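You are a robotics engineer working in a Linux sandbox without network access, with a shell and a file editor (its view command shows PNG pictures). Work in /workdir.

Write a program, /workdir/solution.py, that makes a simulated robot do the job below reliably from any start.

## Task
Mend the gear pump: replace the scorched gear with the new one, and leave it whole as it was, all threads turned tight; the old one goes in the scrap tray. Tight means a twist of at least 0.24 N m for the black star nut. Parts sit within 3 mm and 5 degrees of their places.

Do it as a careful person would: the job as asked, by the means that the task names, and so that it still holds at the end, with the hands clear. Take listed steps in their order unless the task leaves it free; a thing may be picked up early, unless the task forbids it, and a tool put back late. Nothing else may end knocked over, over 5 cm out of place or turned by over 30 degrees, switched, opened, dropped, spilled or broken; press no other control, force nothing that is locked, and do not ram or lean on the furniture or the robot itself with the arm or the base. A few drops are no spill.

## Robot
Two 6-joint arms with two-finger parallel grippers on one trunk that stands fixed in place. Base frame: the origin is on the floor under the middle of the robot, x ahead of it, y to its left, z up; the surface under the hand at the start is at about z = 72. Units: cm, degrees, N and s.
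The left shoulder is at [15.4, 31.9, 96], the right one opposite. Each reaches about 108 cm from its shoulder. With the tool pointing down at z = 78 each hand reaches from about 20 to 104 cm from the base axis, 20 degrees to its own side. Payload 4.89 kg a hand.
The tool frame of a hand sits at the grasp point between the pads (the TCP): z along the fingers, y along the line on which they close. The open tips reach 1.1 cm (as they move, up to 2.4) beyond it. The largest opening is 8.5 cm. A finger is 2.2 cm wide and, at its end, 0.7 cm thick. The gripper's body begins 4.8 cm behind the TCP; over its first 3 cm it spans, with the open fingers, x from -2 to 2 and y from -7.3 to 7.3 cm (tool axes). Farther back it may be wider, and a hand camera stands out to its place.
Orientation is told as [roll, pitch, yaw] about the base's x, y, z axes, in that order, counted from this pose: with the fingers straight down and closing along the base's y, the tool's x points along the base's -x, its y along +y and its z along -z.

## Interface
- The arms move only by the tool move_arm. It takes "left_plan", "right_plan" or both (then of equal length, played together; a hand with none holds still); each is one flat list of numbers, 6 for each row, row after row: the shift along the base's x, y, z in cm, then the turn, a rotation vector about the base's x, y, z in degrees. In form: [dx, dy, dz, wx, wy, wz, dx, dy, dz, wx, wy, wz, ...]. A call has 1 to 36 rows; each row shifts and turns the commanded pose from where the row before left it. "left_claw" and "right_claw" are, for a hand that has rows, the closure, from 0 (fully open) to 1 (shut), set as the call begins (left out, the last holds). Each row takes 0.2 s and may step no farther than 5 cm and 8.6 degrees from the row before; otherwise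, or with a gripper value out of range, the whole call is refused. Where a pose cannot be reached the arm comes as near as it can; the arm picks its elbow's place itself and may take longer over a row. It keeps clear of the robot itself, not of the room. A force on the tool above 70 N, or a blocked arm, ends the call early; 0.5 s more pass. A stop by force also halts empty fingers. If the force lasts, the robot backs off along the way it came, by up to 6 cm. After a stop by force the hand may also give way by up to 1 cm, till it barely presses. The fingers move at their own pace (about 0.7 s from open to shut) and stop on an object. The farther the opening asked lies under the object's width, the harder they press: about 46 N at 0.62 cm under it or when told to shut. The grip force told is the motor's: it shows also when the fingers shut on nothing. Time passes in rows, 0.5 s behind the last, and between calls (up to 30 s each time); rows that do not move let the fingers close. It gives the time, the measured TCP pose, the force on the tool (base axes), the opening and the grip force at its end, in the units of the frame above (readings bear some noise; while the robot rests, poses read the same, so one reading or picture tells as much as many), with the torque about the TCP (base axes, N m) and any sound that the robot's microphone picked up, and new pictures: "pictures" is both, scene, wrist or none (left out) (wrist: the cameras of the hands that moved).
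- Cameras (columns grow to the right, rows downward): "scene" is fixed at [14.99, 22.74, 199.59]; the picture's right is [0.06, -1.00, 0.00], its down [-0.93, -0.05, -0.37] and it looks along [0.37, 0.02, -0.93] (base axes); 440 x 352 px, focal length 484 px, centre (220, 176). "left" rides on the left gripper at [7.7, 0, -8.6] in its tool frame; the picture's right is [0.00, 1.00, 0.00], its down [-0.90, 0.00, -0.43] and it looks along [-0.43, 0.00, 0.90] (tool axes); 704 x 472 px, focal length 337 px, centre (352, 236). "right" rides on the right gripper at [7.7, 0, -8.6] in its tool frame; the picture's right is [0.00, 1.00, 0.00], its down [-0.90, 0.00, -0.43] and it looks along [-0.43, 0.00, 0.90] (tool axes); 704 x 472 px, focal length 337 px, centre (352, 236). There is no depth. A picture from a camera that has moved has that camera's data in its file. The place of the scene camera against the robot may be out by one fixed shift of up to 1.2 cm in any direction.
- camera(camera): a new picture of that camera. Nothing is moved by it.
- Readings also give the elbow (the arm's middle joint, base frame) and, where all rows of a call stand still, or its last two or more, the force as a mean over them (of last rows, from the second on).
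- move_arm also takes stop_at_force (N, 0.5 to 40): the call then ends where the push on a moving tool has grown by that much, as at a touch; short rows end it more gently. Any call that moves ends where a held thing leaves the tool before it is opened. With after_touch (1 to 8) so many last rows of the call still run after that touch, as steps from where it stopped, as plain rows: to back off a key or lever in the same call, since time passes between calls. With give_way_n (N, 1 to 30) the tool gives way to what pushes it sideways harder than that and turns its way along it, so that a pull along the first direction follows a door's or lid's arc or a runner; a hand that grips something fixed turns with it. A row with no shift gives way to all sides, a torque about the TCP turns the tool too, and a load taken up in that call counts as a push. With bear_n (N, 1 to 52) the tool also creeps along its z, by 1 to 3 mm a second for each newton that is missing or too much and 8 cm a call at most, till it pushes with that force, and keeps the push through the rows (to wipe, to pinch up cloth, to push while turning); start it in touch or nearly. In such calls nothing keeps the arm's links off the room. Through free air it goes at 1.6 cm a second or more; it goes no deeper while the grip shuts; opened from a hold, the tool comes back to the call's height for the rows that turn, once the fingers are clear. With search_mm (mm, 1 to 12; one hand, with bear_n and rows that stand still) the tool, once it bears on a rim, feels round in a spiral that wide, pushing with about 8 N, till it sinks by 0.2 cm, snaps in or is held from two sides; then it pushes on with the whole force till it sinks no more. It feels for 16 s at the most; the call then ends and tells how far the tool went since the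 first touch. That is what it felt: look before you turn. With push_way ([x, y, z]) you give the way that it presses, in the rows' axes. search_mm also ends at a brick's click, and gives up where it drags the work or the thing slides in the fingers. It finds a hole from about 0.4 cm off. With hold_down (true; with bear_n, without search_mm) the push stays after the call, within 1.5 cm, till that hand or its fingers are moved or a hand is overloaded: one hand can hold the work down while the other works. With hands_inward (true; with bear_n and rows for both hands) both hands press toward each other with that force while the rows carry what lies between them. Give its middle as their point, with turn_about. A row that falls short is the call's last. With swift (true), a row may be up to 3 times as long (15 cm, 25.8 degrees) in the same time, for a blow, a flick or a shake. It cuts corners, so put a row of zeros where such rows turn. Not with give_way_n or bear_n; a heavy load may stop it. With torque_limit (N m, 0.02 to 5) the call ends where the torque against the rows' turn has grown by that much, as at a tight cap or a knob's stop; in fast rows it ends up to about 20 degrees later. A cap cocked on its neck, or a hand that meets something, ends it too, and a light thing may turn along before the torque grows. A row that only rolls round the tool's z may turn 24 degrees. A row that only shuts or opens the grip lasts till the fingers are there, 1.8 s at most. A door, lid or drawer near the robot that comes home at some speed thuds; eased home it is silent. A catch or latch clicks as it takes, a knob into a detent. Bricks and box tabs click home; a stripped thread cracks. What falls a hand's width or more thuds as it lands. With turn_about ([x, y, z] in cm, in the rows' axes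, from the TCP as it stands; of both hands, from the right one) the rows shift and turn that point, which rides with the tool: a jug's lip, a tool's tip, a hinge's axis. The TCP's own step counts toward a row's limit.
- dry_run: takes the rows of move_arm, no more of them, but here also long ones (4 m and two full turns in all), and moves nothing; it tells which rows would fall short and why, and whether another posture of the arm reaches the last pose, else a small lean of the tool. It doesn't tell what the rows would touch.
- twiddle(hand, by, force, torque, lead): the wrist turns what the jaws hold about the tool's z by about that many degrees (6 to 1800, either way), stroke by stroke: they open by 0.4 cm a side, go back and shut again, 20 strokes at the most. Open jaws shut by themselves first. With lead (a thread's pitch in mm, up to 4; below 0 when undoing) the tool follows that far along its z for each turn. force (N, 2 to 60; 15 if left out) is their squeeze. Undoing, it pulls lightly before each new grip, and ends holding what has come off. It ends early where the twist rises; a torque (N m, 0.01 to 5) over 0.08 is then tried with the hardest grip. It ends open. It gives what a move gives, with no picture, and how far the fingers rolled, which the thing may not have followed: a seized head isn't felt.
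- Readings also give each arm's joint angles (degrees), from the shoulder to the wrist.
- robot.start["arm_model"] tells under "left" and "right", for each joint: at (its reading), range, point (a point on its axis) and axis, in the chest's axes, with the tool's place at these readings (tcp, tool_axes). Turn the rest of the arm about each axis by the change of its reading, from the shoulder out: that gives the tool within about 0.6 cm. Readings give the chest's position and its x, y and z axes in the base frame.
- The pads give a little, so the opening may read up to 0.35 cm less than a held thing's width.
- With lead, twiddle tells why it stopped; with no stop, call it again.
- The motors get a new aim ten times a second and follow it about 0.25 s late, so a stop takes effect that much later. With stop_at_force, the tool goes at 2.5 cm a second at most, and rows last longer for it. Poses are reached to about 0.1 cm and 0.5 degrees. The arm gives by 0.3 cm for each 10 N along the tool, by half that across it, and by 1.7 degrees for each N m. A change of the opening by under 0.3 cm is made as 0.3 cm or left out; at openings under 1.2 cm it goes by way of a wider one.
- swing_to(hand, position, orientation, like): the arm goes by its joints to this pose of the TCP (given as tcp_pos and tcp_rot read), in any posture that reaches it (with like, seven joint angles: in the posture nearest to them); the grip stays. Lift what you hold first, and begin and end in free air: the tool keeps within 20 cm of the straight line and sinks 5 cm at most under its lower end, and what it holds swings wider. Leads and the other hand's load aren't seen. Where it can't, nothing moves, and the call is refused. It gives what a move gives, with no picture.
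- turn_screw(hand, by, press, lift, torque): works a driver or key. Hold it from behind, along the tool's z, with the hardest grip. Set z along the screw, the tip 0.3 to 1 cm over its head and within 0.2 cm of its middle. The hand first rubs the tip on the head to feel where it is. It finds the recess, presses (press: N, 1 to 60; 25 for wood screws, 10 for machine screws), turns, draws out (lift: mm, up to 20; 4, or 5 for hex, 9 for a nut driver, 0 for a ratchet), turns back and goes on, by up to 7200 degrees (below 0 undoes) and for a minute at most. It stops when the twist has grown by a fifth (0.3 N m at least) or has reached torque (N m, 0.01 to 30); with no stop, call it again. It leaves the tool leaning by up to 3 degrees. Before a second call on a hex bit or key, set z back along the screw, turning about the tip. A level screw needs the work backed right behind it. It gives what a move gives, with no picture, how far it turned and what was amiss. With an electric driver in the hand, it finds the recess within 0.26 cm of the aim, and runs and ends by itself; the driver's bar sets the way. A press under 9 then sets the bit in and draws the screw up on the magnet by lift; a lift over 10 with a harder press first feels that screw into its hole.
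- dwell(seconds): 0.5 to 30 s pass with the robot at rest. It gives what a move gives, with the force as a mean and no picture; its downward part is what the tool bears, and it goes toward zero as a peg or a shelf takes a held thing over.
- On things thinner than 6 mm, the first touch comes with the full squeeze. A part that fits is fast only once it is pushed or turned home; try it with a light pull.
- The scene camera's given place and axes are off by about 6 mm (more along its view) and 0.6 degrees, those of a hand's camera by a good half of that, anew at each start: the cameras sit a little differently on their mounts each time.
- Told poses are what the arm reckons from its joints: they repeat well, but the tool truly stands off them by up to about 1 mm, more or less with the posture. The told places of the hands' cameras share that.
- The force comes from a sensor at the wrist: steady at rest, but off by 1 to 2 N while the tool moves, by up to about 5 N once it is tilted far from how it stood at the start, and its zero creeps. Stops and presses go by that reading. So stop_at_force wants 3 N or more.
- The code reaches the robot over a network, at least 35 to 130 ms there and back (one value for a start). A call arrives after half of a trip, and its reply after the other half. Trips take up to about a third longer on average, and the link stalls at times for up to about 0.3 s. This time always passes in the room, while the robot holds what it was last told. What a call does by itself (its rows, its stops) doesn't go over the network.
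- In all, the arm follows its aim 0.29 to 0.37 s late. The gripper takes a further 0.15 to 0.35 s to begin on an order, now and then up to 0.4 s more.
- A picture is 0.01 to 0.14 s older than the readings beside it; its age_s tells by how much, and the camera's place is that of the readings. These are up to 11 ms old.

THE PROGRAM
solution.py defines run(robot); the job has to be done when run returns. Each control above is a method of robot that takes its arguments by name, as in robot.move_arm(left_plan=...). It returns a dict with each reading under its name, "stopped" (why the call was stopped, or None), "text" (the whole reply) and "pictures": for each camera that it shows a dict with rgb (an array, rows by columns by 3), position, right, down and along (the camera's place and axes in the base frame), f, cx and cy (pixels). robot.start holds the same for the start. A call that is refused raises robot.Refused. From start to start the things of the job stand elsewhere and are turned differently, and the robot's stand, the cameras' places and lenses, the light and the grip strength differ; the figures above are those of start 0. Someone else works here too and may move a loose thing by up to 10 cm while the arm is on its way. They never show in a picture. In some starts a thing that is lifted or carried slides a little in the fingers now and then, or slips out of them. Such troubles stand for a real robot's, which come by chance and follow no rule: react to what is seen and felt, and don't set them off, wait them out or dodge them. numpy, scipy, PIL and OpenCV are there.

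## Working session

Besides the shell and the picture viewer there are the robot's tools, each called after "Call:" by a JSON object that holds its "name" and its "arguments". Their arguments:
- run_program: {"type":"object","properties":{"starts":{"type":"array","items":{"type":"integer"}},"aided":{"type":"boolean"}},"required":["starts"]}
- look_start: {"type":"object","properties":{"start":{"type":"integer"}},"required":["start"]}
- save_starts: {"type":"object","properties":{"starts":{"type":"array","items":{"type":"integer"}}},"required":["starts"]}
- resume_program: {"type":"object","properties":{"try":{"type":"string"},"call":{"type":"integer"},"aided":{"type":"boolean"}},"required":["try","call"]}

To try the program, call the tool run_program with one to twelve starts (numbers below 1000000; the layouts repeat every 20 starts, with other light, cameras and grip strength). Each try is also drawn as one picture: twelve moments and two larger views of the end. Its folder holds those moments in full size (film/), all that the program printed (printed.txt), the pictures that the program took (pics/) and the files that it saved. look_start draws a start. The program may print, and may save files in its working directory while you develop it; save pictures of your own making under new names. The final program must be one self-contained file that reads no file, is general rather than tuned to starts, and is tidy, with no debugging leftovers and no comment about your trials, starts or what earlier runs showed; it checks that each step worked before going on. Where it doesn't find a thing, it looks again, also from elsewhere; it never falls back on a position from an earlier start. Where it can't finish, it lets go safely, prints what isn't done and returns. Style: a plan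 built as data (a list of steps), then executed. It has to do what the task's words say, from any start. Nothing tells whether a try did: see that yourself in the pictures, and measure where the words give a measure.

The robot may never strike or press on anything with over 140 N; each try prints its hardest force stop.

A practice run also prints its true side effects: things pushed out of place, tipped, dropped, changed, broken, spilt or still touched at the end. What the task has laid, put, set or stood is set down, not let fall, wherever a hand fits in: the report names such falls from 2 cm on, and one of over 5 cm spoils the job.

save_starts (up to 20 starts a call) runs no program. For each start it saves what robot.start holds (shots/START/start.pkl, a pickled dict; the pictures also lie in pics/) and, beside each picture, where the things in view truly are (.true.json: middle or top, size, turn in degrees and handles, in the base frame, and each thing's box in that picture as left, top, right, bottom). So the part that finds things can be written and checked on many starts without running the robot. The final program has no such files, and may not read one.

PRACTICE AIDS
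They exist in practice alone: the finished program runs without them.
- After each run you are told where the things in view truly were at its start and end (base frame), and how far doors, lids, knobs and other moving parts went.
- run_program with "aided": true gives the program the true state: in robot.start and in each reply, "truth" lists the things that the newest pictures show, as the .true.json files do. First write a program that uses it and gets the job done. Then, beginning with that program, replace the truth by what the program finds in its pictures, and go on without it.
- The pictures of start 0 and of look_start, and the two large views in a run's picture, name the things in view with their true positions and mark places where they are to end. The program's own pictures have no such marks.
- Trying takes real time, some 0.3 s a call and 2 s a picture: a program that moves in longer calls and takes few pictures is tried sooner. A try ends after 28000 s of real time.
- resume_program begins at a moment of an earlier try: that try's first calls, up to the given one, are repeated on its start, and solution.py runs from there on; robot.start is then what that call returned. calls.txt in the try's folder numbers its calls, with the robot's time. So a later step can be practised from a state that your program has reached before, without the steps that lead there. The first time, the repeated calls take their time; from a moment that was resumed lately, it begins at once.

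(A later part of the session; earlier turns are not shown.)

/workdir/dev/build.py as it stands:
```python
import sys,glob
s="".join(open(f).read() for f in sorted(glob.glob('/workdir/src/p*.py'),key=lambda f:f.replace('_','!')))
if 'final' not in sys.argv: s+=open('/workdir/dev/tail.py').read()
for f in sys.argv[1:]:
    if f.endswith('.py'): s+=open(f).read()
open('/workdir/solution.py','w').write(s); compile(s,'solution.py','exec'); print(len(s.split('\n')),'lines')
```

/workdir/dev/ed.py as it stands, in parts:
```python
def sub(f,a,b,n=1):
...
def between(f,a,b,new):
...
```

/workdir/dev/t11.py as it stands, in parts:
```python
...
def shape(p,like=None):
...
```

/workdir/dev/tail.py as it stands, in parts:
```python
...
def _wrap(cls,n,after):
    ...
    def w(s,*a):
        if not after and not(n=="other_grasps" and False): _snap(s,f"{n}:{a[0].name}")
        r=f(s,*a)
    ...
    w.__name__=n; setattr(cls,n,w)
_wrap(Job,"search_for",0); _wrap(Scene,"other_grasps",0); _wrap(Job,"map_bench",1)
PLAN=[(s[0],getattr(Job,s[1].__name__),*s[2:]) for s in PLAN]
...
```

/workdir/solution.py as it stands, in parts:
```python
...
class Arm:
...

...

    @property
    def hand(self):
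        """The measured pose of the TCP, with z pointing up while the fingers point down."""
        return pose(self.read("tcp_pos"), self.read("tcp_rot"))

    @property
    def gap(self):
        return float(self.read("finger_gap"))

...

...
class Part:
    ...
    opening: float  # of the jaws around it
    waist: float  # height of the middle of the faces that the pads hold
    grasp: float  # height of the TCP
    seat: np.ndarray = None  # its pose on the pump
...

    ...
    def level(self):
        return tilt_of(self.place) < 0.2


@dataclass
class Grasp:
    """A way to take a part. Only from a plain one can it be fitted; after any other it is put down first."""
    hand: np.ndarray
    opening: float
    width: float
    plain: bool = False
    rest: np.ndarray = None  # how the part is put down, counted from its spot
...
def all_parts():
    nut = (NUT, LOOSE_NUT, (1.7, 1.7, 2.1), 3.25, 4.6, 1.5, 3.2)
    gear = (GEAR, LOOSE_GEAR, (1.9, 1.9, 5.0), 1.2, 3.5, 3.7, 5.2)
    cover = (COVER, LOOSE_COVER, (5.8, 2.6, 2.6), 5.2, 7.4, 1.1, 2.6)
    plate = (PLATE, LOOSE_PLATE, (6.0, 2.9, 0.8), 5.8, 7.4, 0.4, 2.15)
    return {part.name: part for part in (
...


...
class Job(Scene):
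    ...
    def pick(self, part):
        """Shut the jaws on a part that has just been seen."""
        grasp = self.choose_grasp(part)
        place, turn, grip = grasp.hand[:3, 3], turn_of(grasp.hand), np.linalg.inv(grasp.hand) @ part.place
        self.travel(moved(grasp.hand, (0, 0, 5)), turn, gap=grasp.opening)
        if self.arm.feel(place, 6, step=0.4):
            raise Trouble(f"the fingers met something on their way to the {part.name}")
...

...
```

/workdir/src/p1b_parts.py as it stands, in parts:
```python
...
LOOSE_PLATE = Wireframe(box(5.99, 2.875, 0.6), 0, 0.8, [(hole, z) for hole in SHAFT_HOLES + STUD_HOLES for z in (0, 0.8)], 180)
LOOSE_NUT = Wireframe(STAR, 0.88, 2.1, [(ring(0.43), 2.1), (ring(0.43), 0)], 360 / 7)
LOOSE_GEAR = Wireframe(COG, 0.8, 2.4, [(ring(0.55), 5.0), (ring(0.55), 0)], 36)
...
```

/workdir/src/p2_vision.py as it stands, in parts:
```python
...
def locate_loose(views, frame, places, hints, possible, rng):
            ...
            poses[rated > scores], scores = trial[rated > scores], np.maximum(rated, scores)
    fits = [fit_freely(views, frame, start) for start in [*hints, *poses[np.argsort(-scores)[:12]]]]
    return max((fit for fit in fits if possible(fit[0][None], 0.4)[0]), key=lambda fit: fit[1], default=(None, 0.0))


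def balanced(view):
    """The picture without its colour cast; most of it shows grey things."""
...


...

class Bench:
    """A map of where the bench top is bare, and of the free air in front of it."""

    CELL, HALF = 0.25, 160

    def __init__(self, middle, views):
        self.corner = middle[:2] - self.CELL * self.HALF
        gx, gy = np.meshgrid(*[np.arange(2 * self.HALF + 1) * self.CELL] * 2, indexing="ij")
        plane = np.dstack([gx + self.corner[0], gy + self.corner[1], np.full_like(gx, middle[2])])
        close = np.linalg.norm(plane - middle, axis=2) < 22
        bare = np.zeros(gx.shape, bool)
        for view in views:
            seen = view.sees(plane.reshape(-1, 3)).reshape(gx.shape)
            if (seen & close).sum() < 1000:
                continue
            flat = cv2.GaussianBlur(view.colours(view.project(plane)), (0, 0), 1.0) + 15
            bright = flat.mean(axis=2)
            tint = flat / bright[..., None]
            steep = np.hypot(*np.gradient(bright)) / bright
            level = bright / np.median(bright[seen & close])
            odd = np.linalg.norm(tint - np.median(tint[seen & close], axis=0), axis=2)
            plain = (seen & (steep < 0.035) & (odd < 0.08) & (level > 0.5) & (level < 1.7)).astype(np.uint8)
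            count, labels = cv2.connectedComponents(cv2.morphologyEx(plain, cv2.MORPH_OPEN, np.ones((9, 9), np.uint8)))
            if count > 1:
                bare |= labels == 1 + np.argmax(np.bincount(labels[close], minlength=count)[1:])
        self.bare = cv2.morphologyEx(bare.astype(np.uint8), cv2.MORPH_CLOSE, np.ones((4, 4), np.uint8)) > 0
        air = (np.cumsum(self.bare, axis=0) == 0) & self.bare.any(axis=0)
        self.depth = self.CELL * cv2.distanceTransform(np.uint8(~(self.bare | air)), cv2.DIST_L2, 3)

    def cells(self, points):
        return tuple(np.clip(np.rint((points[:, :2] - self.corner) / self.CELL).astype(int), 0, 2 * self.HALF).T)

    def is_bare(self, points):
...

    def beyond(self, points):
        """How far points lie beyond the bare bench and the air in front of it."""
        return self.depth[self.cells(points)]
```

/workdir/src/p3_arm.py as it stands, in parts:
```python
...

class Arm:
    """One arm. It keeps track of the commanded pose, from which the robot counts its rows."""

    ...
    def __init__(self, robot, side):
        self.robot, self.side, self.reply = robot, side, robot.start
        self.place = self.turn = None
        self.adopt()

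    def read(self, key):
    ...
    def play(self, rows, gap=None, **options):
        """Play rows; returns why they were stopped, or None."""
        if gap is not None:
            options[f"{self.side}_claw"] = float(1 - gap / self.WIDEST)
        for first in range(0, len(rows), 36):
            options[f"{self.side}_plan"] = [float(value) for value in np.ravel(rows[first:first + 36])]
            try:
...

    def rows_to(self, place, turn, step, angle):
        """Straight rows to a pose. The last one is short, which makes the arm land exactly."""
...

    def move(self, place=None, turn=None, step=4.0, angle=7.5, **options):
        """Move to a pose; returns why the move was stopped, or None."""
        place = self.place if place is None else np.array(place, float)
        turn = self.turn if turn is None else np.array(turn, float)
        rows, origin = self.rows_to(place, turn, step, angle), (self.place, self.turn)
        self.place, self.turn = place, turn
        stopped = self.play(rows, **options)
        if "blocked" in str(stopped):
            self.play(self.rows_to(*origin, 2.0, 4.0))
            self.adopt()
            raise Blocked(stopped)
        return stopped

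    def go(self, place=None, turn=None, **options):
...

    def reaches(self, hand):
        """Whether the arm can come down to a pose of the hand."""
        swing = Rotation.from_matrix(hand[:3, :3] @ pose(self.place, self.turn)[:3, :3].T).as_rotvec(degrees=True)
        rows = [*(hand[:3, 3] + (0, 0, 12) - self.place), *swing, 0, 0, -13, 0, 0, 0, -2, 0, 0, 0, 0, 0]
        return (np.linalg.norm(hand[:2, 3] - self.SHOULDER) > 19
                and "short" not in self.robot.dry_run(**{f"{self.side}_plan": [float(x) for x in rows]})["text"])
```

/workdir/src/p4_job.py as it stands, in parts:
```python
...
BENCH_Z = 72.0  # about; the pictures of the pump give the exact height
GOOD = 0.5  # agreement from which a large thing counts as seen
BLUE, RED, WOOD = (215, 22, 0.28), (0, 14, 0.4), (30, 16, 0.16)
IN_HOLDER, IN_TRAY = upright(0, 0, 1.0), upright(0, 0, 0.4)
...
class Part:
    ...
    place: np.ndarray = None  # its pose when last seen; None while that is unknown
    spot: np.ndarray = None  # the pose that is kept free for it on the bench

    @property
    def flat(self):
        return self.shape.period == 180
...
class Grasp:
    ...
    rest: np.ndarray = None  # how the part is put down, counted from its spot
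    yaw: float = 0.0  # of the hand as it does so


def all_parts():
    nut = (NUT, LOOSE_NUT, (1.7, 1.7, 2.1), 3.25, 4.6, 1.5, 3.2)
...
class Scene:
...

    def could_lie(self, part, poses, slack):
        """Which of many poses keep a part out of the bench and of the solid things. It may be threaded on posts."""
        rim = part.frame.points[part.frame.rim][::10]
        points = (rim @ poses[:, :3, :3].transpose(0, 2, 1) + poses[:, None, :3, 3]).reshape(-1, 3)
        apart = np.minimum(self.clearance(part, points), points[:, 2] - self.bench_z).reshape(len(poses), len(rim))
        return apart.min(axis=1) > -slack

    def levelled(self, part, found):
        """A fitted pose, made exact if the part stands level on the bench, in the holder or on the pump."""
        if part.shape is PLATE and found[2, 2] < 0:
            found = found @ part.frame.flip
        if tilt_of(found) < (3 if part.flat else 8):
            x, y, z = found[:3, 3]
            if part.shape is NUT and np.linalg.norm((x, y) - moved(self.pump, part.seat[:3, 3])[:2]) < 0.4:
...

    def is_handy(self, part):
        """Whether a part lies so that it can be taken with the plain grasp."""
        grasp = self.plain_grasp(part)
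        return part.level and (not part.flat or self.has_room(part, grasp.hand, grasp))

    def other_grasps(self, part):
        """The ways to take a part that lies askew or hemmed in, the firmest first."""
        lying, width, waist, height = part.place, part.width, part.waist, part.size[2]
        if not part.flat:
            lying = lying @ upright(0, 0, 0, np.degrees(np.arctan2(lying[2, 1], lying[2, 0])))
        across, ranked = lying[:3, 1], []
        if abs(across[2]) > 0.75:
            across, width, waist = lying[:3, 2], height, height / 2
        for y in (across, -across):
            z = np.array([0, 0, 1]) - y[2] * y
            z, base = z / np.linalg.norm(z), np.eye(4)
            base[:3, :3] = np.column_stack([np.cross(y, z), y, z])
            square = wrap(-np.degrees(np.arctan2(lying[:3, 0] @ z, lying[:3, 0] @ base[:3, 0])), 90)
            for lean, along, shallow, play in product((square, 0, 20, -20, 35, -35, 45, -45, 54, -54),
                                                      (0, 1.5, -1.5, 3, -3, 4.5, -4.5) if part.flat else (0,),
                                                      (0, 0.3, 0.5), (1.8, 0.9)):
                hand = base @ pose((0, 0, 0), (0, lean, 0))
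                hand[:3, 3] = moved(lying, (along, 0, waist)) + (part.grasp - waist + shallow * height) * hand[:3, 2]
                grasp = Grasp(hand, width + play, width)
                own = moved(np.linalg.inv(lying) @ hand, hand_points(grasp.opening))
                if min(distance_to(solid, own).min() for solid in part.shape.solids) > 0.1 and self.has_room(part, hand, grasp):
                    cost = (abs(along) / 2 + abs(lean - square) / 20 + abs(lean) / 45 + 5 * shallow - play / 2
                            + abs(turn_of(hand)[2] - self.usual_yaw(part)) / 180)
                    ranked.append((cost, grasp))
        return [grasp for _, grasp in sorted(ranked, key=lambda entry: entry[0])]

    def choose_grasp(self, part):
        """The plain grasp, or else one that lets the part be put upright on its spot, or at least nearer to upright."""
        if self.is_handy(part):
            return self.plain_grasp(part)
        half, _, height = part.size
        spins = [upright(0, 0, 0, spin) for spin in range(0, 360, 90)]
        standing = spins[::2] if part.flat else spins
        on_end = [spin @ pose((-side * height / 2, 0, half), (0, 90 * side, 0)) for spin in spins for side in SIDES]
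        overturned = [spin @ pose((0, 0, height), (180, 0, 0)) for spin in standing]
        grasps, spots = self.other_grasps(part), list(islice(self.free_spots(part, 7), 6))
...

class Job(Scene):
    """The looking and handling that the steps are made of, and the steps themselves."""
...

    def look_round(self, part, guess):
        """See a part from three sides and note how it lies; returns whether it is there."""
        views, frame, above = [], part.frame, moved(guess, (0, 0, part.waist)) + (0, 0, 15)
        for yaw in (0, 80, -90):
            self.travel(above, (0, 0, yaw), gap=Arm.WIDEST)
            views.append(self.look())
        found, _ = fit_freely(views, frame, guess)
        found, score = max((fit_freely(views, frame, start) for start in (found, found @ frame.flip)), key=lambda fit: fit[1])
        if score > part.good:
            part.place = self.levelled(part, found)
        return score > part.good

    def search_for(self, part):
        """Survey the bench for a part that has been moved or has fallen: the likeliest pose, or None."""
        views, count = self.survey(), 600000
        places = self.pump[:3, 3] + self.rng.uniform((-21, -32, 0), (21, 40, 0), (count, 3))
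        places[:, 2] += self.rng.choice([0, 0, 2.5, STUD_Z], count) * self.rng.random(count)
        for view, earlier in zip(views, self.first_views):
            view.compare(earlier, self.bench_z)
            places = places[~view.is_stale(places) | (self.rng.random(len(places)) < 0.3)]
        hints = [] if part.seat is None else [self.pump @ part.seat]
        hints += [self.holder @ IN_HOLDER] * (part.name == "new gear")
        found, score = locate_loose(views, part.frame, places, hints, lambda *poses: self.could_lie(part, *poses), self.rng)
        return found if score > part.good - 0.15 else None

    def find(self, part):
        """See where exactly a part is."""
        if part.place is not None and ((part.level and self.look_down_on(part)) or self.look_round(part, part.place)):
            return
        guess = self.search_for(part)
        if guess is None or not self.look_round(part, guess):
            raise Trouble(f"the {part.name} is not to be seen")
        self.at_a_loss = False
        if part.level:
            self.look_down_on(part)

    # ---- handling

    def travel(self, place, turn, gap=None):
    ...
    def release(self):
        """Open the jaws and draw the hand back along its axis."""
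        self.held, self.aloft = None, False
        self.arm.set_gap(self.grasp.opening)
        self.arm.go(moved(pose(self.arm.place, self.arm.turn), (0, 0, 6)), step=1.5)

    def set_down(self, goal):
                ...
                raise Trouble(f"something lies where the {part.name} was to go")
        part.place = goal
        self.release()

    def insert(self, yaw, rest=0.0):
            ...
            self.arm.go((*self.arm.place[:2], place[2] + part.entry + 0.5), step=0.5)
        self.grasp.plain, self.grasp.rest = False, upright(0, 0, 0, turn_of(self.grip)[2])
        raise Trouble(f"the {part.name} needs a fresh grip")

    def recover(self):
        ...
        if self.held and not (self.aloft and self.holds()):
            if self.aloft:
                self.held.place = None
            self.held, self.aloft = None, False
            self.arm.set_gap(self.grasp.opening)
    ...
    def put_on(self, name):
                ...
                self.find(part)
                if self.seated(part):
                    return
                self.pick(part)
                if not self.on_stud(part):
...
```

View /workdir/view/o.png

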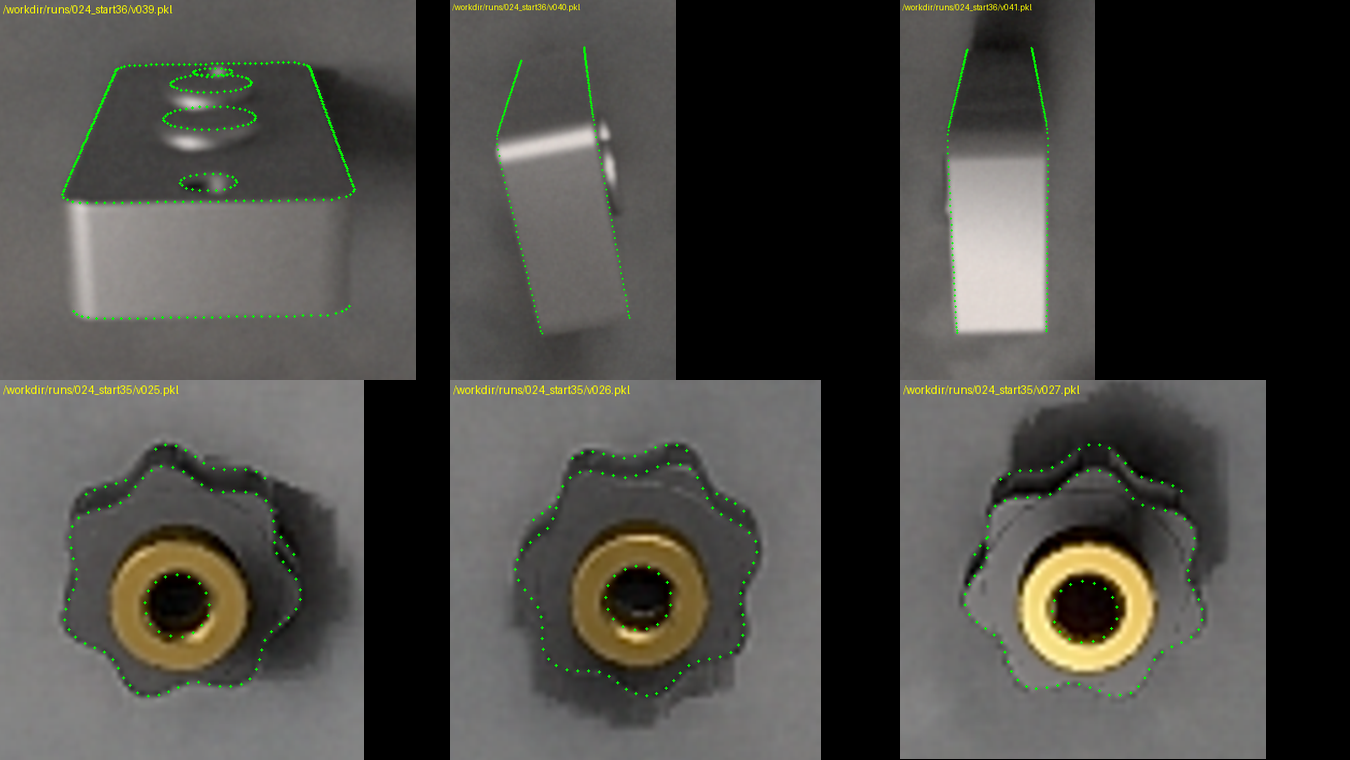

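```bash
cd /workdir && python - <<'E'
exec(open('/workdir/dev/ed.py').read())
sub(pb,"[(ring(0.43), 2.1), (ring(0.43), 0)], 360 / 7)","[(ring(0.43), 2.1), (ring(0.43), 0), (ring(0.88), 0)], 360 / 7)")
# ---- bench map
between(p2,"class Bench:","    def cells(",'''class Bench:
    """A map of where the bench top is bare round the pump, and of where there is open air above and before it."""

    CELL, HALF = 0.25, 200

    def __init__(self, middle, views):
        self.corner = middle[:2] - self.CELL * self.HALF
        gx, gy = np.meshgrid(*[np.arange(2 * self.HALF + 1) * self.CELL] * 2, indexing="ij")
        plane = np.dstack([gx + self.corner[0], gy + self.corner[1], np.full_like(gx, middle[2])])
        close = np.linalg.norm(plane - middle, axis=2) < 22
        bare, wide = np.zeros((2, *gx.shape), bool)
        for view in views:
            seen = view.sees(plane.reshape(-1, 3)).reshape(gx.shape)
            if (seen & close).sum() < 1000:
                continue
            flat = cv2.GaussianBlur(view.colours(view.project(plane)), (0, 0), 1.0) + 15
            bright = flat.mean(axis=2)
            tint = flat / bright[..., None]
            steep = np.hypot(*np.gradient(bright)) / bright
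            level = bright / np.median(bright[seen & close])
            odd = np.linalg.norm(tint - np.median(tint[seen & close], axis=0), axis=2)
            plain = (seen & (steep < 0.035) & (odd < 0.08) & (level > 0.5) & (level < 1.7)).astype(np.uint8)
            count, labels = cv2.connectedComponents(cv2.morphologyEx(plain, cv2.MORPH_OPEN, np.ones((9, 9), np.uint8)))
            if count > 1:
                bare |= labels == 1 + np.argmax(np.bincount(labels[close], minlength=count)[1:])
                wide |= (labels > 0) & (np.bincount(labels.ravel())[labels] * self.CELL ** 2 > 60)
        self.bare = cv2.morphologyEx(bare.astype(np.uint8), cv2.MORPH_CLOSE, np.ones((4, 4), np.uint8)) > 0
        self.front = self.corner[0] + self.CELL * np.argmax(self.bare.sum(axis=1) * self.CELL > 20)
        air = plane[..., 0] < self.front + 1
        self.depth = self.CELL * cv2.distanceTransform(np.uint8(~(self.bare | wide | air)), cv2.DIST_L2, 3)

''')
sub(p2,'''        """How far points lie beyond the bare bench and the air in front of it."""''','''        """How far points lie beyond the ground that is known to be open."""''')
between(p2,"    fits = [fit_freely(views, frame, start)","def balanced(",'''    fits = [fit_freely(views, frame, start) for start in poses[np.argsort(-scores)[:12]]]
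    fits = [fit for fit in fits if possible(fit[0][None], 0.4)[0]]
    for hint in hints:
        found, score = fit_freely(views, frame, hint)
        fits.append((found, score * (np.linalg.norm((found - hint)[:3, 3]) < 0.6)))
    return max(fits, key=lambda fit: fit[1], default=(None, 0.0))


''')
# ---- arm
between(p3,"    def rows_to(","    def go(",'''    def move(self, place=None, turn=None, step=4.0, angle=7.5, **options):
        """Move to a pose; returns why the move was stopped, or None."""
        origin = self.place, self.turn
        self.place = self.place if place is None else np.array(place, float)
        self.turn = self.turn if turn is None else np.array(turn, float)
        stopped = self.play(rows_between(origin, (self.place, self.turn), step, angle), **options)
        if "blocked" in str(stopped):
            self.play(rows_between((self.place, self.turn), origin, 2.0, 4.0))
            self.adopt()
            raise Blocked(stopped)
        return stopped

''')
sub(p3,'''class Arm:
''','''def rows_between(origin, goal, step, angle):
    """Straight rows from one place and turn to another. The last row is short, which makes the arm land exactly."""
    shift, swing = np.subtract(goal, origin)
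    count = int(max(1, np.ceil(np.linalg.norm(shift) / step), np.ceil(np.linalg.norm(swing) / angle)))
    shares = list(np.linspace(0, 1, count + 1))
    long = max(np.linalg.norm(shift) / 0.3, np.linalg.norm(swing) / 1.5) / count
    if long > 1.6:
        shares.insert(-1, 1 - 1 / (count * long))
    turns = Rotation.from_euler("xyz", [origin[1] + share * swing for share in shares], degrees=True)
    return np.c_[np.outer(np.diff(shares), shift), (turns[1:] * turns[:-1].inv()).as_rotvec(degrees=True)]


class Arm:
''')
between(p3,"    def reaches(",None,'''    def reaches(self, hand):
        """Whether the arm can come down to a pose of the hand, and a little beyond."""
        place, turn = hand[:3, 3], turn_of(hand)
        key = tuple(np.rint([*place / 2, *turn / 10]))
        if key not in self.reach and np.linalg.norm(place[:2] - self.SHOULDER) > 19:
            way = [(self.place, self.turn), (place + (0, 0, 12), (0, 0, turn[2])), (place + (0, 0, 12), turn),
                   (place - (0, 0, 1), turn), (place - (2, 0, 1), turn)]
            rows = np.vstack([rows_between(*leg, 99, 90) for leg in zip(way, way[1:])])
            self.reach[key] = "short" not in self.robot.dry_run(**{f"{self.side}_plan": rows.ravel().tolist()})["text"]
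        return self.reach.get(key, False)


''')
sub(p3,'''        self.place = self.turn = None
''','''        self.place = self.turn = None
        self.reach = {}  # what the dry runs have told since the last move
''')
sub(p3,'''        if gap is not None:
            options[f"{self.side}_claw"]''','''        self.reach = {}
        if gap is not None:
            options[f"{self.side}_claw"]''')
sub(p3,"[float(value) for value in np.ravel(rows[first:first + 36])]","np.ravel(rows[first:first + 36]).astype(float).tolist()")
# ---- job
sub(p4,'''    spot: np.ndarray = None  # the pose that is kept free for it on the bench
''','''    spot: np.ndarray = None  # the pose that is kept free for it on the bench
    doubtful: bool = False  # whether it may lie otherwise than its pose tells, even upside down
    fallen: bool = False  # whether it has yet to be taken up after a fall
''')
between(p4,"    def could_lie(","    def levelled(",'''    def could_lie(self, part, poses, slack):
        """At which of many poses a part could rest: on the bench or near a thing, in neither, and not in its twin."""
        rim = part.frame.points[part.frame.rim][::10]
        points = (rim @ poses[:, :3, :3].transpose(0, 2, 1) + poses[:, None, :3, 3]).reshape(-1, 3)
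        apart = np.minimum(self.clearance(part, points), points[:, 2] - self.bench_z).reshape(len(poses), len(rim))
        middles = poses[:, :3] @ (0, 0, part.waist, 1)
        possible = (np.abs(apart.min(axis=1) - 1.3) < 1.3 + slack) & (middles[:, 0] > self.bench.front - 2)
        for twin in self.parts.values():
            if twin is not part and twin.shape is part.shape and twin.place is not None:
                possible &= np.linalg.norm(middles - moved(twin.place, (0, 0, part.waist)), axis=1) > 2
        return possible

''')
between(p4,"    def is_handy(","class Job(",'''    def is_handy(self, part):
        """Whether a part lies so that it can be taken with the plain grasp."""
        if not part.level:
            return False
        grasp = self.plain_grasp(part)
        return self.on_stud(part) or (part.shape is GEAR and self.on_pump(part)) or self.has_room(part, grasp.hand, grasp)

    def other_grasps(self, part, lying):
        """The ways to take a part that lies at a pose, across its y or, if that stands up, across its z."""
        across, width, waist, height = lying[:3, 1], part.width, part.waist, part.size[2]
        if abs(across[2]) > 0.75:
            across, width, waist = lying[:3, 2], height, height / 2
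        for y in (across, -across):
            z = np.array([0, 0, 1]) - y[2] * y
            z, base = z / np.linalg.norm(z), np.eye(4)
            base[:3, :3] = np.column_stack([np.cross(y, z), y, z])
            square = wrap(-np.degrees(np.arctan2(lying[:3, 0] @ z, lying[:3, 0] @ base[:3, 0])), 90)
            shifts = (0, 1.5, -1.5, 3, -3, 4.5, -4.5) if part.flat else (0,)
            for lean, along, play in product((square, 0, 20, -20, 37, -37, 45, -45, 53, -53), shifts, (1.8, 0.9)):
                hand = base @ pose((0, 0, 0), (0, lean, 0))
                hand[:3, 3] = moved(lying, (along, 0, waist)) + (part.grasp - waist) * hand[:3, 2]
                for rise in np.arange(0, 0.9, 0.2):
                    grasp = Grasp(upright(0, 0, rise) @ hand, width + play, width, lying=lying)
                    own = moved(np.linalg.inv(lying) @ grasp.hand, hand_points(grasp.opening))
                    if min(distance_to(solid, own).min() for solid in part.shape.solids) > 0.1 and self.has_room(part, grasp.hand, grasp):
                        grasp.cost = (abs(along) / 2 + abs(lean - square) / 20 + abs(lean) / 45 + 3 * rise - play / 2
                                      + abs(turn_of(hand)[2] - self.usual_yaw(part)) / 180)
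                        yield grasp

    def choose_grasp(self, part):
        """The plain grasp, or else one that lets the part be put down upright, or so that the next one gets it further."""
        if self.is_handy(part):
            return self.plain_grasp(part)
        level = np.degrees(np.arctan2(part.place[2, 1], part.place[2, 0]))
        rolls = [0] if part.flat else [level] if abs(part.place[2, 2]) < 0.9 else level + np.arange(0, 180, 45)
        grasps = [grasp for roll in rolls for grasp in self.other_grasps(part, part.place @ upright(0, 0, 0, roll))]
        grasps.sort(key=lambda grasp: grasp.cost)
        spots = list(islice(self.free_spots(part, 7), 8))
        for tip, spot in product((0, 90, 180), spots):
            rests = []
            for spin, side in product(range(0, 360, 180 if part.flat and not tip else 90), SIDES if tip else (1,)):
                rest = pose((0, 0, 0), (0, side * tip, spin))
                rest[:3, 3] = -moved(rest, (0, 0, part.size[2] / 2)) + (0, 0, part.size[0] if tip == 90 else part.size[2] / 2)
                onward = spot @ pose((0, 0, part.size[0] + 1), (0, 52, spin + 90 * (1 - side))) @ upright(0, 0, 2)
                if not tip or (self.has_room(part, onward, self.plain_grasp(part)) and self.arm.reaches(onward)):
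                    rests.append(spot @ rest)
            for grasp in grasps:
                hands = [(rest, rest @ np.linalg.inv(grasp.lying) @ grasp.hand) for rest in rests]
                for rest, hand in sorted(hands, key=lambda pair: abs(turn_of(pair[1])[2] - turn_of(grasp.hand)[2])):
                    if self.has_room(part, upright(0, 0, 0.1) @ hand, grasp) and all(map(self.arm.reaches, (grasp.hand, hand))):
                        part.spot, grasp.yaw = spot, turn_of(hand)[2]
                        grasp.rest = np.linalg.inv(spot) @ rest @ np.linalg.inv(grasp.lying) @ part.place
                        return grasp
        raise Trouble(f"the fingers cannot get at the {part.name}")


''')
sub(p4,'''    yaw: float = 0.0  # of the hand as it does so
''','''    yaw: float = 0.0  # of the hand as it does so
    lying: np.ndarray = None  # the part's pose, rolled so that the jaws shut along its y
    cost: float = 0.0
''')
between(p4,"    def look_round(","    def search_for(",'''    def look_round(self, part, guess):
        """See a part slantwise from three sides and note how it lies; returns whether it is there."""
        x, y, z = moved(guess, (0, 0, part.waist))
        views, z = [], max(z + 12, self.highest(None) + 2.5)
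        for yaw in (0, 115, -125):
            for back in (9, 6, 3, 0):
                hand = upright(x, y, z, yaw) @ upright(-back, 0, 0)
                if self.in_open_air(hand, moved(hand, hand_points(Arm.WIDEST))) and self.arm.reaches(hand):
                    self.travel(hand[:3, 3], (0, 0, yaw), gap=Arm.WIDEST)
                    views.append(self.look())
                    break
        if len(views) < 2:
            return False
        found, score = fit_freely(views, part.frame, fit_freely(views, part.frame, guess)[0])
        flipped, rival = fit_freely(views, part.frame, found @ part.frame.flip)
        if rival > score + 0.02:
            found, score = flipped, rival
        if score > LOOSE:
            part.place, part.doubtful = self.levelled(part, found), False
        return score > LOOSE

''')
sub(p4,"GOOD = 0.5  # agreement from which a large thing counts as seen\n","GOOD, LOOSE = 0.5, 0.42  # agreement from which a large thing, or a part in any attitude, counts as seen\n")
sub(p4,"return found if score > part.good - 0.15 else None","return found if score > LOOSE - 0.1 else None")
between(p4,"    def find(","    # ---- handling",'''    def find(self, part):
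        """See where exactly a part is."""
        if part.place is not None and not part.doubtful and self.is_handy(part) and self.look_down_on(part):
            return
        if part.place is None or not self.look_round(part, part.place):
            guess = self.search_for(part)
            if guess is None or not self.look_round(part, guess):
                raise Trouble(f"the {part.name} is not to be seen")
            self.at_a_loss = False
        if self.is_handy(part):
            self.look_down_on(part)

''')
sub(p4,'''        part.place = goal
        self.release()
''','''        part.place, part.doubtful = goal, not self.grasp.plain
        self.release()
''')
sub(p4,'''        self.held, self.aloft = None, False
        self.arm.set_gap(self.grasp.opening)
        self.arm.go(moved(pose''','''        self.held.fallen, self.held, self.aloft = False, None, False
        self.arm.set_gap(self.grasp.opening)
        self.arm.go(moved(pose''')
sub(p4,'''            if self.aloft:
                self.held.place = None
''','''            if self.aloft or not self.grasp.plain:
                self.held.place, self.held.fallen = None, True
''')
sub(p4,'''        self.grasp.plain, self.grasp.rest = False, upright(0, 0, 0, turn_of(self.grip)[2])
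''','''        self.grasp.plain, self.grasp.rest = False, upright(0, 0, 0, turn_of(self.grip)[2])
''')
sub(p4,'''                if self.seated(part):
                    return
''','''                if self.seated(part) and not part.fallen:
                    return
''')
sub('/workdir/dev/tail.py','_wrap(Scene,"other_grasps",0)','_wrap(Scene,"choose_grasp",0)')
sub('/workdir/dev/tail.py','if not after and not(n=="other_grasps" and False):','if not after and not(n=="choose_grasp" and s.is_handy(a[0])):')
E
grep -n "def scrap" -A16 src/p4_job.py
```

```text
686:    def scrap(self, name):
687-        part = self.parts[name]
688-        for _ in range(4):
689-            if not self.held:
690-                self.find(part)
691-                if self.in_tray(part):
692-                    return
693-                self.pick(part)
694-                self.lift()
695-            if self.grasp.plain:
696-                self.find_tray()
697-            self.set_down(self.tray @ IN_TRAY if self.grasp.plain else part.spot @ self.grasp.rest)
698-        raise Trouble(f"the {name} does not get into the tray")
699-
700-    def put_on(self, name):
701-        """Fetch a part and fit it to the pump."""
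702-        part = self.parts[name]
```

```bash
cd /workdir && python - <<'E'
exec(open('/workdir/dev/ed.py').read())
sub(p4,'''    waist: float  # height of the middle of the faces that the pads hold
''','''    band: tuple  # heights between which the pads hold it
''')
sub(p4,'''    @property
    def good(self):
''','''    @property
    def waist(self):
        return sum(self.band) / 2

    @property
    def good(self):
''')
sub(p4,"3.25, 4.6, 1.5, 3.2)","3.25, 4.6, (0.9, 2.1), 3.2)")
sub(p4,"1.2, 3.5, 3.7, 5.2)","1.2, 3.5, (2.4, 5.0), 5.2)")
sub(p4,"5.2, 7.4, 1.1, 2.6)","5.2, 7.4, (0, 2.2), 2.6)")
sub(p4,"5.8, 7.4, 0.4, 2.15)","5.8, 7.4, (0, 0.8), 2.15)")
sub(p4,'''        return tilt_of(self.place) < 0.2
''','''        return tilt_of(self.place) < 0.2

    def fits(self, hand, width):
        """Whether the pads get hold of it from a pose in its own frame, while the rest of the hand stays off it."""
        core = (0, 0, self.size[0] - 0.6, 3, 0, *self.band) if self.flat else post(0, 0.6, *self.band)
        pads = moved(hand, cloud((0, 0, 1.1, 0, 0, -finger_reach(width), 0), 0.2))
        points = moved(hand, hand_points(width + 0.5))
        return distance_to(core, pads).min() < -0.3 and all(
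            distance_to(solid, points).min() > 0.1 for solid in [*self.shape.solids, (*self.solid[:6], self.band[0])])
''')
between(p4,"            shifts = (0, 1.5, -1.5","    def choose_grasp(",'''            shifts = np.outer(range(-3, 4), (1.5, 0, 0)) if part.flat else np.outer(range(3), (0, 0, 0.4))
            for lean, shift, rise in product((square, 0, 20, -20, 37, -37, 45, -45, 53, -53), shifts, np.arange(6) / 5):
                hand = base @ pose((0, 0, 0), (0, lean, 0))
                hand[:3, 3] = moved(lying, shift + (0, 0, waist)) + (part.grasp - waist) * hand[:3, 2] + (0, 0, rise)
                for play in (1.8, 0.9) if part.fits(np.linalg.inv(lying) @ hand, width) else ():
                    cost = (np.linalg.norm(shift) / 2 + abs(lean - square) / 20 + abs(lean) / 45 + 3 * rise - play / 2
                            + abs(turn_of(hand)[2] - self.usual_yaw(part)) / 180)
                    grasp = Grasp(hand, width + play, width, lying=lying, cost=cost)
                    if self.has_room(part, hand, grasp):
                        yield grasp

''')
between(p4,"    def scrap(","    def put_on(",'''    def scrap(self, name):
        """Set a part down in the tray. If it has fallen in by itself, it is taken up again where that can be done."""
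        part = self.parts[name]
        for _ in range(5):
            if not self.held:
                self.find(part)
                if self.in_tray(part) and not (part.fallen and self.choose_grasp(part)):
                    return
                self.pick(part)
                self.lift()
            if self.grasp.plain:
                self.find_tray()
            self.set_down(self.tray @ IN_TRAY if self.grasp.plain else part.spot @ self.grasp.rest)
        raise Trouble(f"the {name} does not get into the tray")

''')
sub(p4,'''                        return grasp
        raise Trouble(f"the fingers cannot get at the {part.name}")
''','''                        return grasp
        return None
''')
sub(p4,'''        grasp = self.choose_grasp(part)
        place, turn, grip''','''        grasp = self.choose_grasp(part)
        if grasp is None:
            raise Trouble(f"the fingers cannot get at the {part.name}")
        place, turn, grip''')
E
cat > dev/mara.py <<'E'

# ---- drop marathon (dev only): drop a part again and again along its way, rescue it each time
def _drop(job,name,lo,hi,way=None):
    rng=_S.setdefault("rng",np.random.default_rng(int(job.robot.start["pictures"]["left"]["rgb"].sum())+MARA_SEED))
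    part=job.parts[name]
    if not job.held:
        job.find(part); job.keep_spot(part); job.pick(part)
        if job.on_stud(part): job.unscrew(part)
        job.lift()
    o=moved(job.pump,part.seat[:3,3])[:2] if part.seat is not None else job.pump[:2,3]
    d=rng.uniform(lo,hi); way=np.array(way if way else part.spot[:2,3]-o,float); p=o+way/np.linalg.norm(way)*d
    z=job.highest(part)-job.grip[2,3]+.9
    job.travel(np.array([*p,z]),np.array([0,0,job.usual_yaw(part)]))
    job.arm.set_gap(part.width+.7); job.arm.play([np.zeros(6)]*7); job.arm.set_gap(0)
    T=[t for t in job.arm.reply.get("truth") or [] if t["name"]==_NAMES.get(part.name,part.name)]
    _L("INJ",part.name,"at",(p-job.pump[:2,3]).round(1),"->",[((np.array(t["centre"])-job.pump[:3,3]).round(1).tolist(),t["yaw"],t["tilt"]) for t in T],"gap",job.arm.gap)
    job.recover()
def _rounds(name,n,lo,hi,way=None): return [x for k in range(n) for x in [("d",_drop,name,lo,hi,way),("r",Job.take_off,name)]]
_P={s[0]:i for i,s in enumerate(PLAN)}; MARA_SEED=0
E
cat > dev/m_a.py <<'E'
PLAN=PLAN[:3]+_rounds("new gear",3,10,17,(-1,-.3))+_rounds("first nut",3,4,14)
E
python dev/build.py dev/mara.py dev/m_a.py && python -c "import ast;ast.parse(open('solution.py').read())"
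```

```text
1620 lines
```

Call:
{"name": "run_program", "arguments": {"starts": [37,38,39], "aided": true}}

```text
start 37: the program ran to its end; ended at 363 s after 166 calls; force stops 0; side effects: none; picture: runs/025_start37/film.png
truly, at the start (base frame, cm): new gear middle [61.2, 20.2, 75.5], turned -107.0 degrees; bronze wear plate middle [49.5, 25.0, 78.6], turned -90.0 degrees; gear pump cover middle [49.5, 25.0, 80.3], turned -90.0 degrees; black star nut middle [49.5, 29.7, 82.3], turned -90.0 degrees; black star nut middle [49.5, 20.3, 82.3], turned -90.0 degrees; scrap top [60.0, 47.0, 72.4], turned -90.0 degrees; wooden gear holder middle [61.2, 20.2, 72.9], turned -107.0 degrees; gear pump leaflet middle [78.9, 18.9, 85.3], turned -92.0 degrees; scrap tray middle [60.0, 47.0, 73.5], turned -90.0 degrees; thin blue hose middle [59.9, -17.7, 72.4]; thin blue hose middle [49.2, -17.7, 72.4]; blue hose coupler middle [57.6, -28.2, 72.8], turned -127.0 degrees; blue hose coupler middle [51.5, -28.2, 72.8], turned -146.0 degrees; blue hose coupler middle [62.2, -28.2, 72.8], turned -146.0 degrees; blue hose coupler middle [46.9, -28.2, 72.8], turned -127.0 degrees
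truly, at the end (base frame, cm): new gear middle [34.1, 26.5, 73.6], turned -161.0 degrees; bronze wear plate middle [49.5, 25.0, 78.6], turned -90.0 degrees; gear pump cover middle [49.5, 25.0, 80.3], turned -90.0 degrees; black star nut middle [49.5, 29.7, 82.3], turned -90.0 degrees; black star nut middle [49.5, 20.3, 82.3], turned -90.0 degrees; scrap tray middle [60.0, 47.0, 73.5], turned -90.0 degrees; wooden gear holder middle [61.2, 20.2, 72.9], turned -107.0 degrees; gear pump leaflet middle [78.9, 18.9, 85.3], turned -92.0 degrees
Trouble with the step to r: the new gear is not to be seen.
Trouble with the step to r: the new gear is not to be seen.
Trouble with the step to r: the new gear is not to be seen.
Trouble with the step to r: the new gear is not to be seen.
Trouble with the step to r: the new gear is not to be seen.
Trouble with the step to r: the new gear is not to be seen.
Not done: r; d; r; d; r; d; r; d; r; d; r.

start 38: the program ran to its end; ended at 625 s after 318 calls; force stops 0; side effects: none; picture: runs/025_start38/film.png
truly, at the start (base frame, cm): new gear middle [59.3, -1.6, 75.5], turned -112.0 degrees; bronze wear plate middle [49.5, 20.0, 78.6], turned -90.0 degrees; gear pump cover middle [49.5, 20.0, 80.3], turned -90.0 degrees; black star nut middle [49.5, 24.7, 82.3], turned -90.0 degrees; black star nut middle [49.5, 15.3, 82.3], turned -90.0 degrees; scrap top [60.0, 42.0, 72.4], turned -90.0 degrees; wooden gear holder middle [59.3, -1.6, 72.9], turned -112.0 degrees; scrap tray middle [60.0, 42.0, 73.5], turned -90.0 degrees; thin blue hose middle [59.9, -22.7, 72.4]; thin blue hose middle [49.2, -22.7, 72.4]; gear pump leaflet middle [79.6, 24.5, 85.3], turned -82.0 degrees
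truly, at the end (base frame, cm): new gear middle [36.9, 18.0, 74.4], turned 172.0 degrees; bronze wear plate middle [49.5, 20.0, 78.6], turned -90.0 degrees; gear pump cover middle [49.5, 20.0, 80.3], turned -90.0 degrees; black star nut middle [49.5, 24.7, 82.3], turned -90.0 degrees; black star nut middle [49.5, 15.3, 82.3], turned -90.0 degrees; scrap top [60.0, 42.0, 72.4], turned -90.0 degrees; scrap tray middle [60.0, 42.0, 73.5], turned -90.0 degrees; gear pump leaflet middle [79.6, 24.5, 85.3], turned -82.0 degrees; wooden gear holder middle [59.3, -1.6, 72.9], turned -112.0 degrees; blue hose coupler middle [36.2, -33.2, 72.8], turned -127.0 degrees
Trouble with the step to r: the new gear is not to be seen.
Trouble with the step to r: the new gear is not to be seen.
Trouble with the step to r: the new gear is not to be seen.
Trouble with the step to r: the new gear is not to be seen.
Trouble with the step to r: the new gear is not to be seen.
Trouble with the step to r: the new gear is not to be seen.
Not done: r; d; r; d; r; d; r.

start 39: the program ran to its end; ended at 429 s after 212 calls; force stops 0; side effects: none; picture: runs/025_start39/film.png
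truly, at the start (base frame, cm): new gear middle [56.5, 5.3, 75.5], turned -121.0 degrees; bronze wear plate middle [54.5, 20.0, 78.6], turned -90.0 degrees; gear pump cover middle [54.5, 20.0, 80.3], turned -90.0 degrees; black star nut middle [54.5, 24.7, 82.3], turned -90.0 degrees; black star nut middle [54.5, 15.3, 82.3], turned -90.0 degrees; scrap top [65.0, 42.0, 72.4], turned -90.0 degrees; scrap tray middle [65.0, 42.0, 73.5], turned -90.0 degrees; wooden gear holder middle [56.5, 5.3, 72.9], turned -121.0 degrees; thin blue hose middle [43.5, -22.7, 72.4]; thin blue hose middle [54.2, -22.7, 72.4]
truly, at the end (base frame, cm): new gear middle [43.9, 16.1, 73.9], turned -141.0 degrees; bronze wear plate middle [54.5, 20.0, 78.6], turned -90.0 degrees; gear pump cover middle [54.5, 20.0, 80.3], turned -90.0 degrees; black star nut middle [54.5, 24.7, 82.3], turned -90.0 degrees; black star nut middle [54.5, 15.3, 82.3], turned -90.0 degrees; scrap top [65.0, 42.0, 72.4], turned -90.0 degrees; scrap tray middle [65.0, 42.0, 73.5], turned -90.0 degrees; wooden gear holder middle [56.5, 5.3, 72.9], turned -121.0 degrees; gear pump leaflet middle [82.3, 9.7, 85.3], turned -90.0 degrees
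Trouble with the step to r: a move was stopped (stopped in row 5 (left hand): the held thing left the tool; the commanded pose is now the measured one).
Trouble with the step to r: the new gear is not to be seen.
Trouble with the step to r: the new gear is not to be seen.
Trouble with the step to r: the new gear is not to be seen.
Trouble with the step to r: the new gear is not to be seen.
Trouble with the step to r: the new gear is not to be seen.
Not done: r; d; r; d; r; d; r; d; r; d; r.
```

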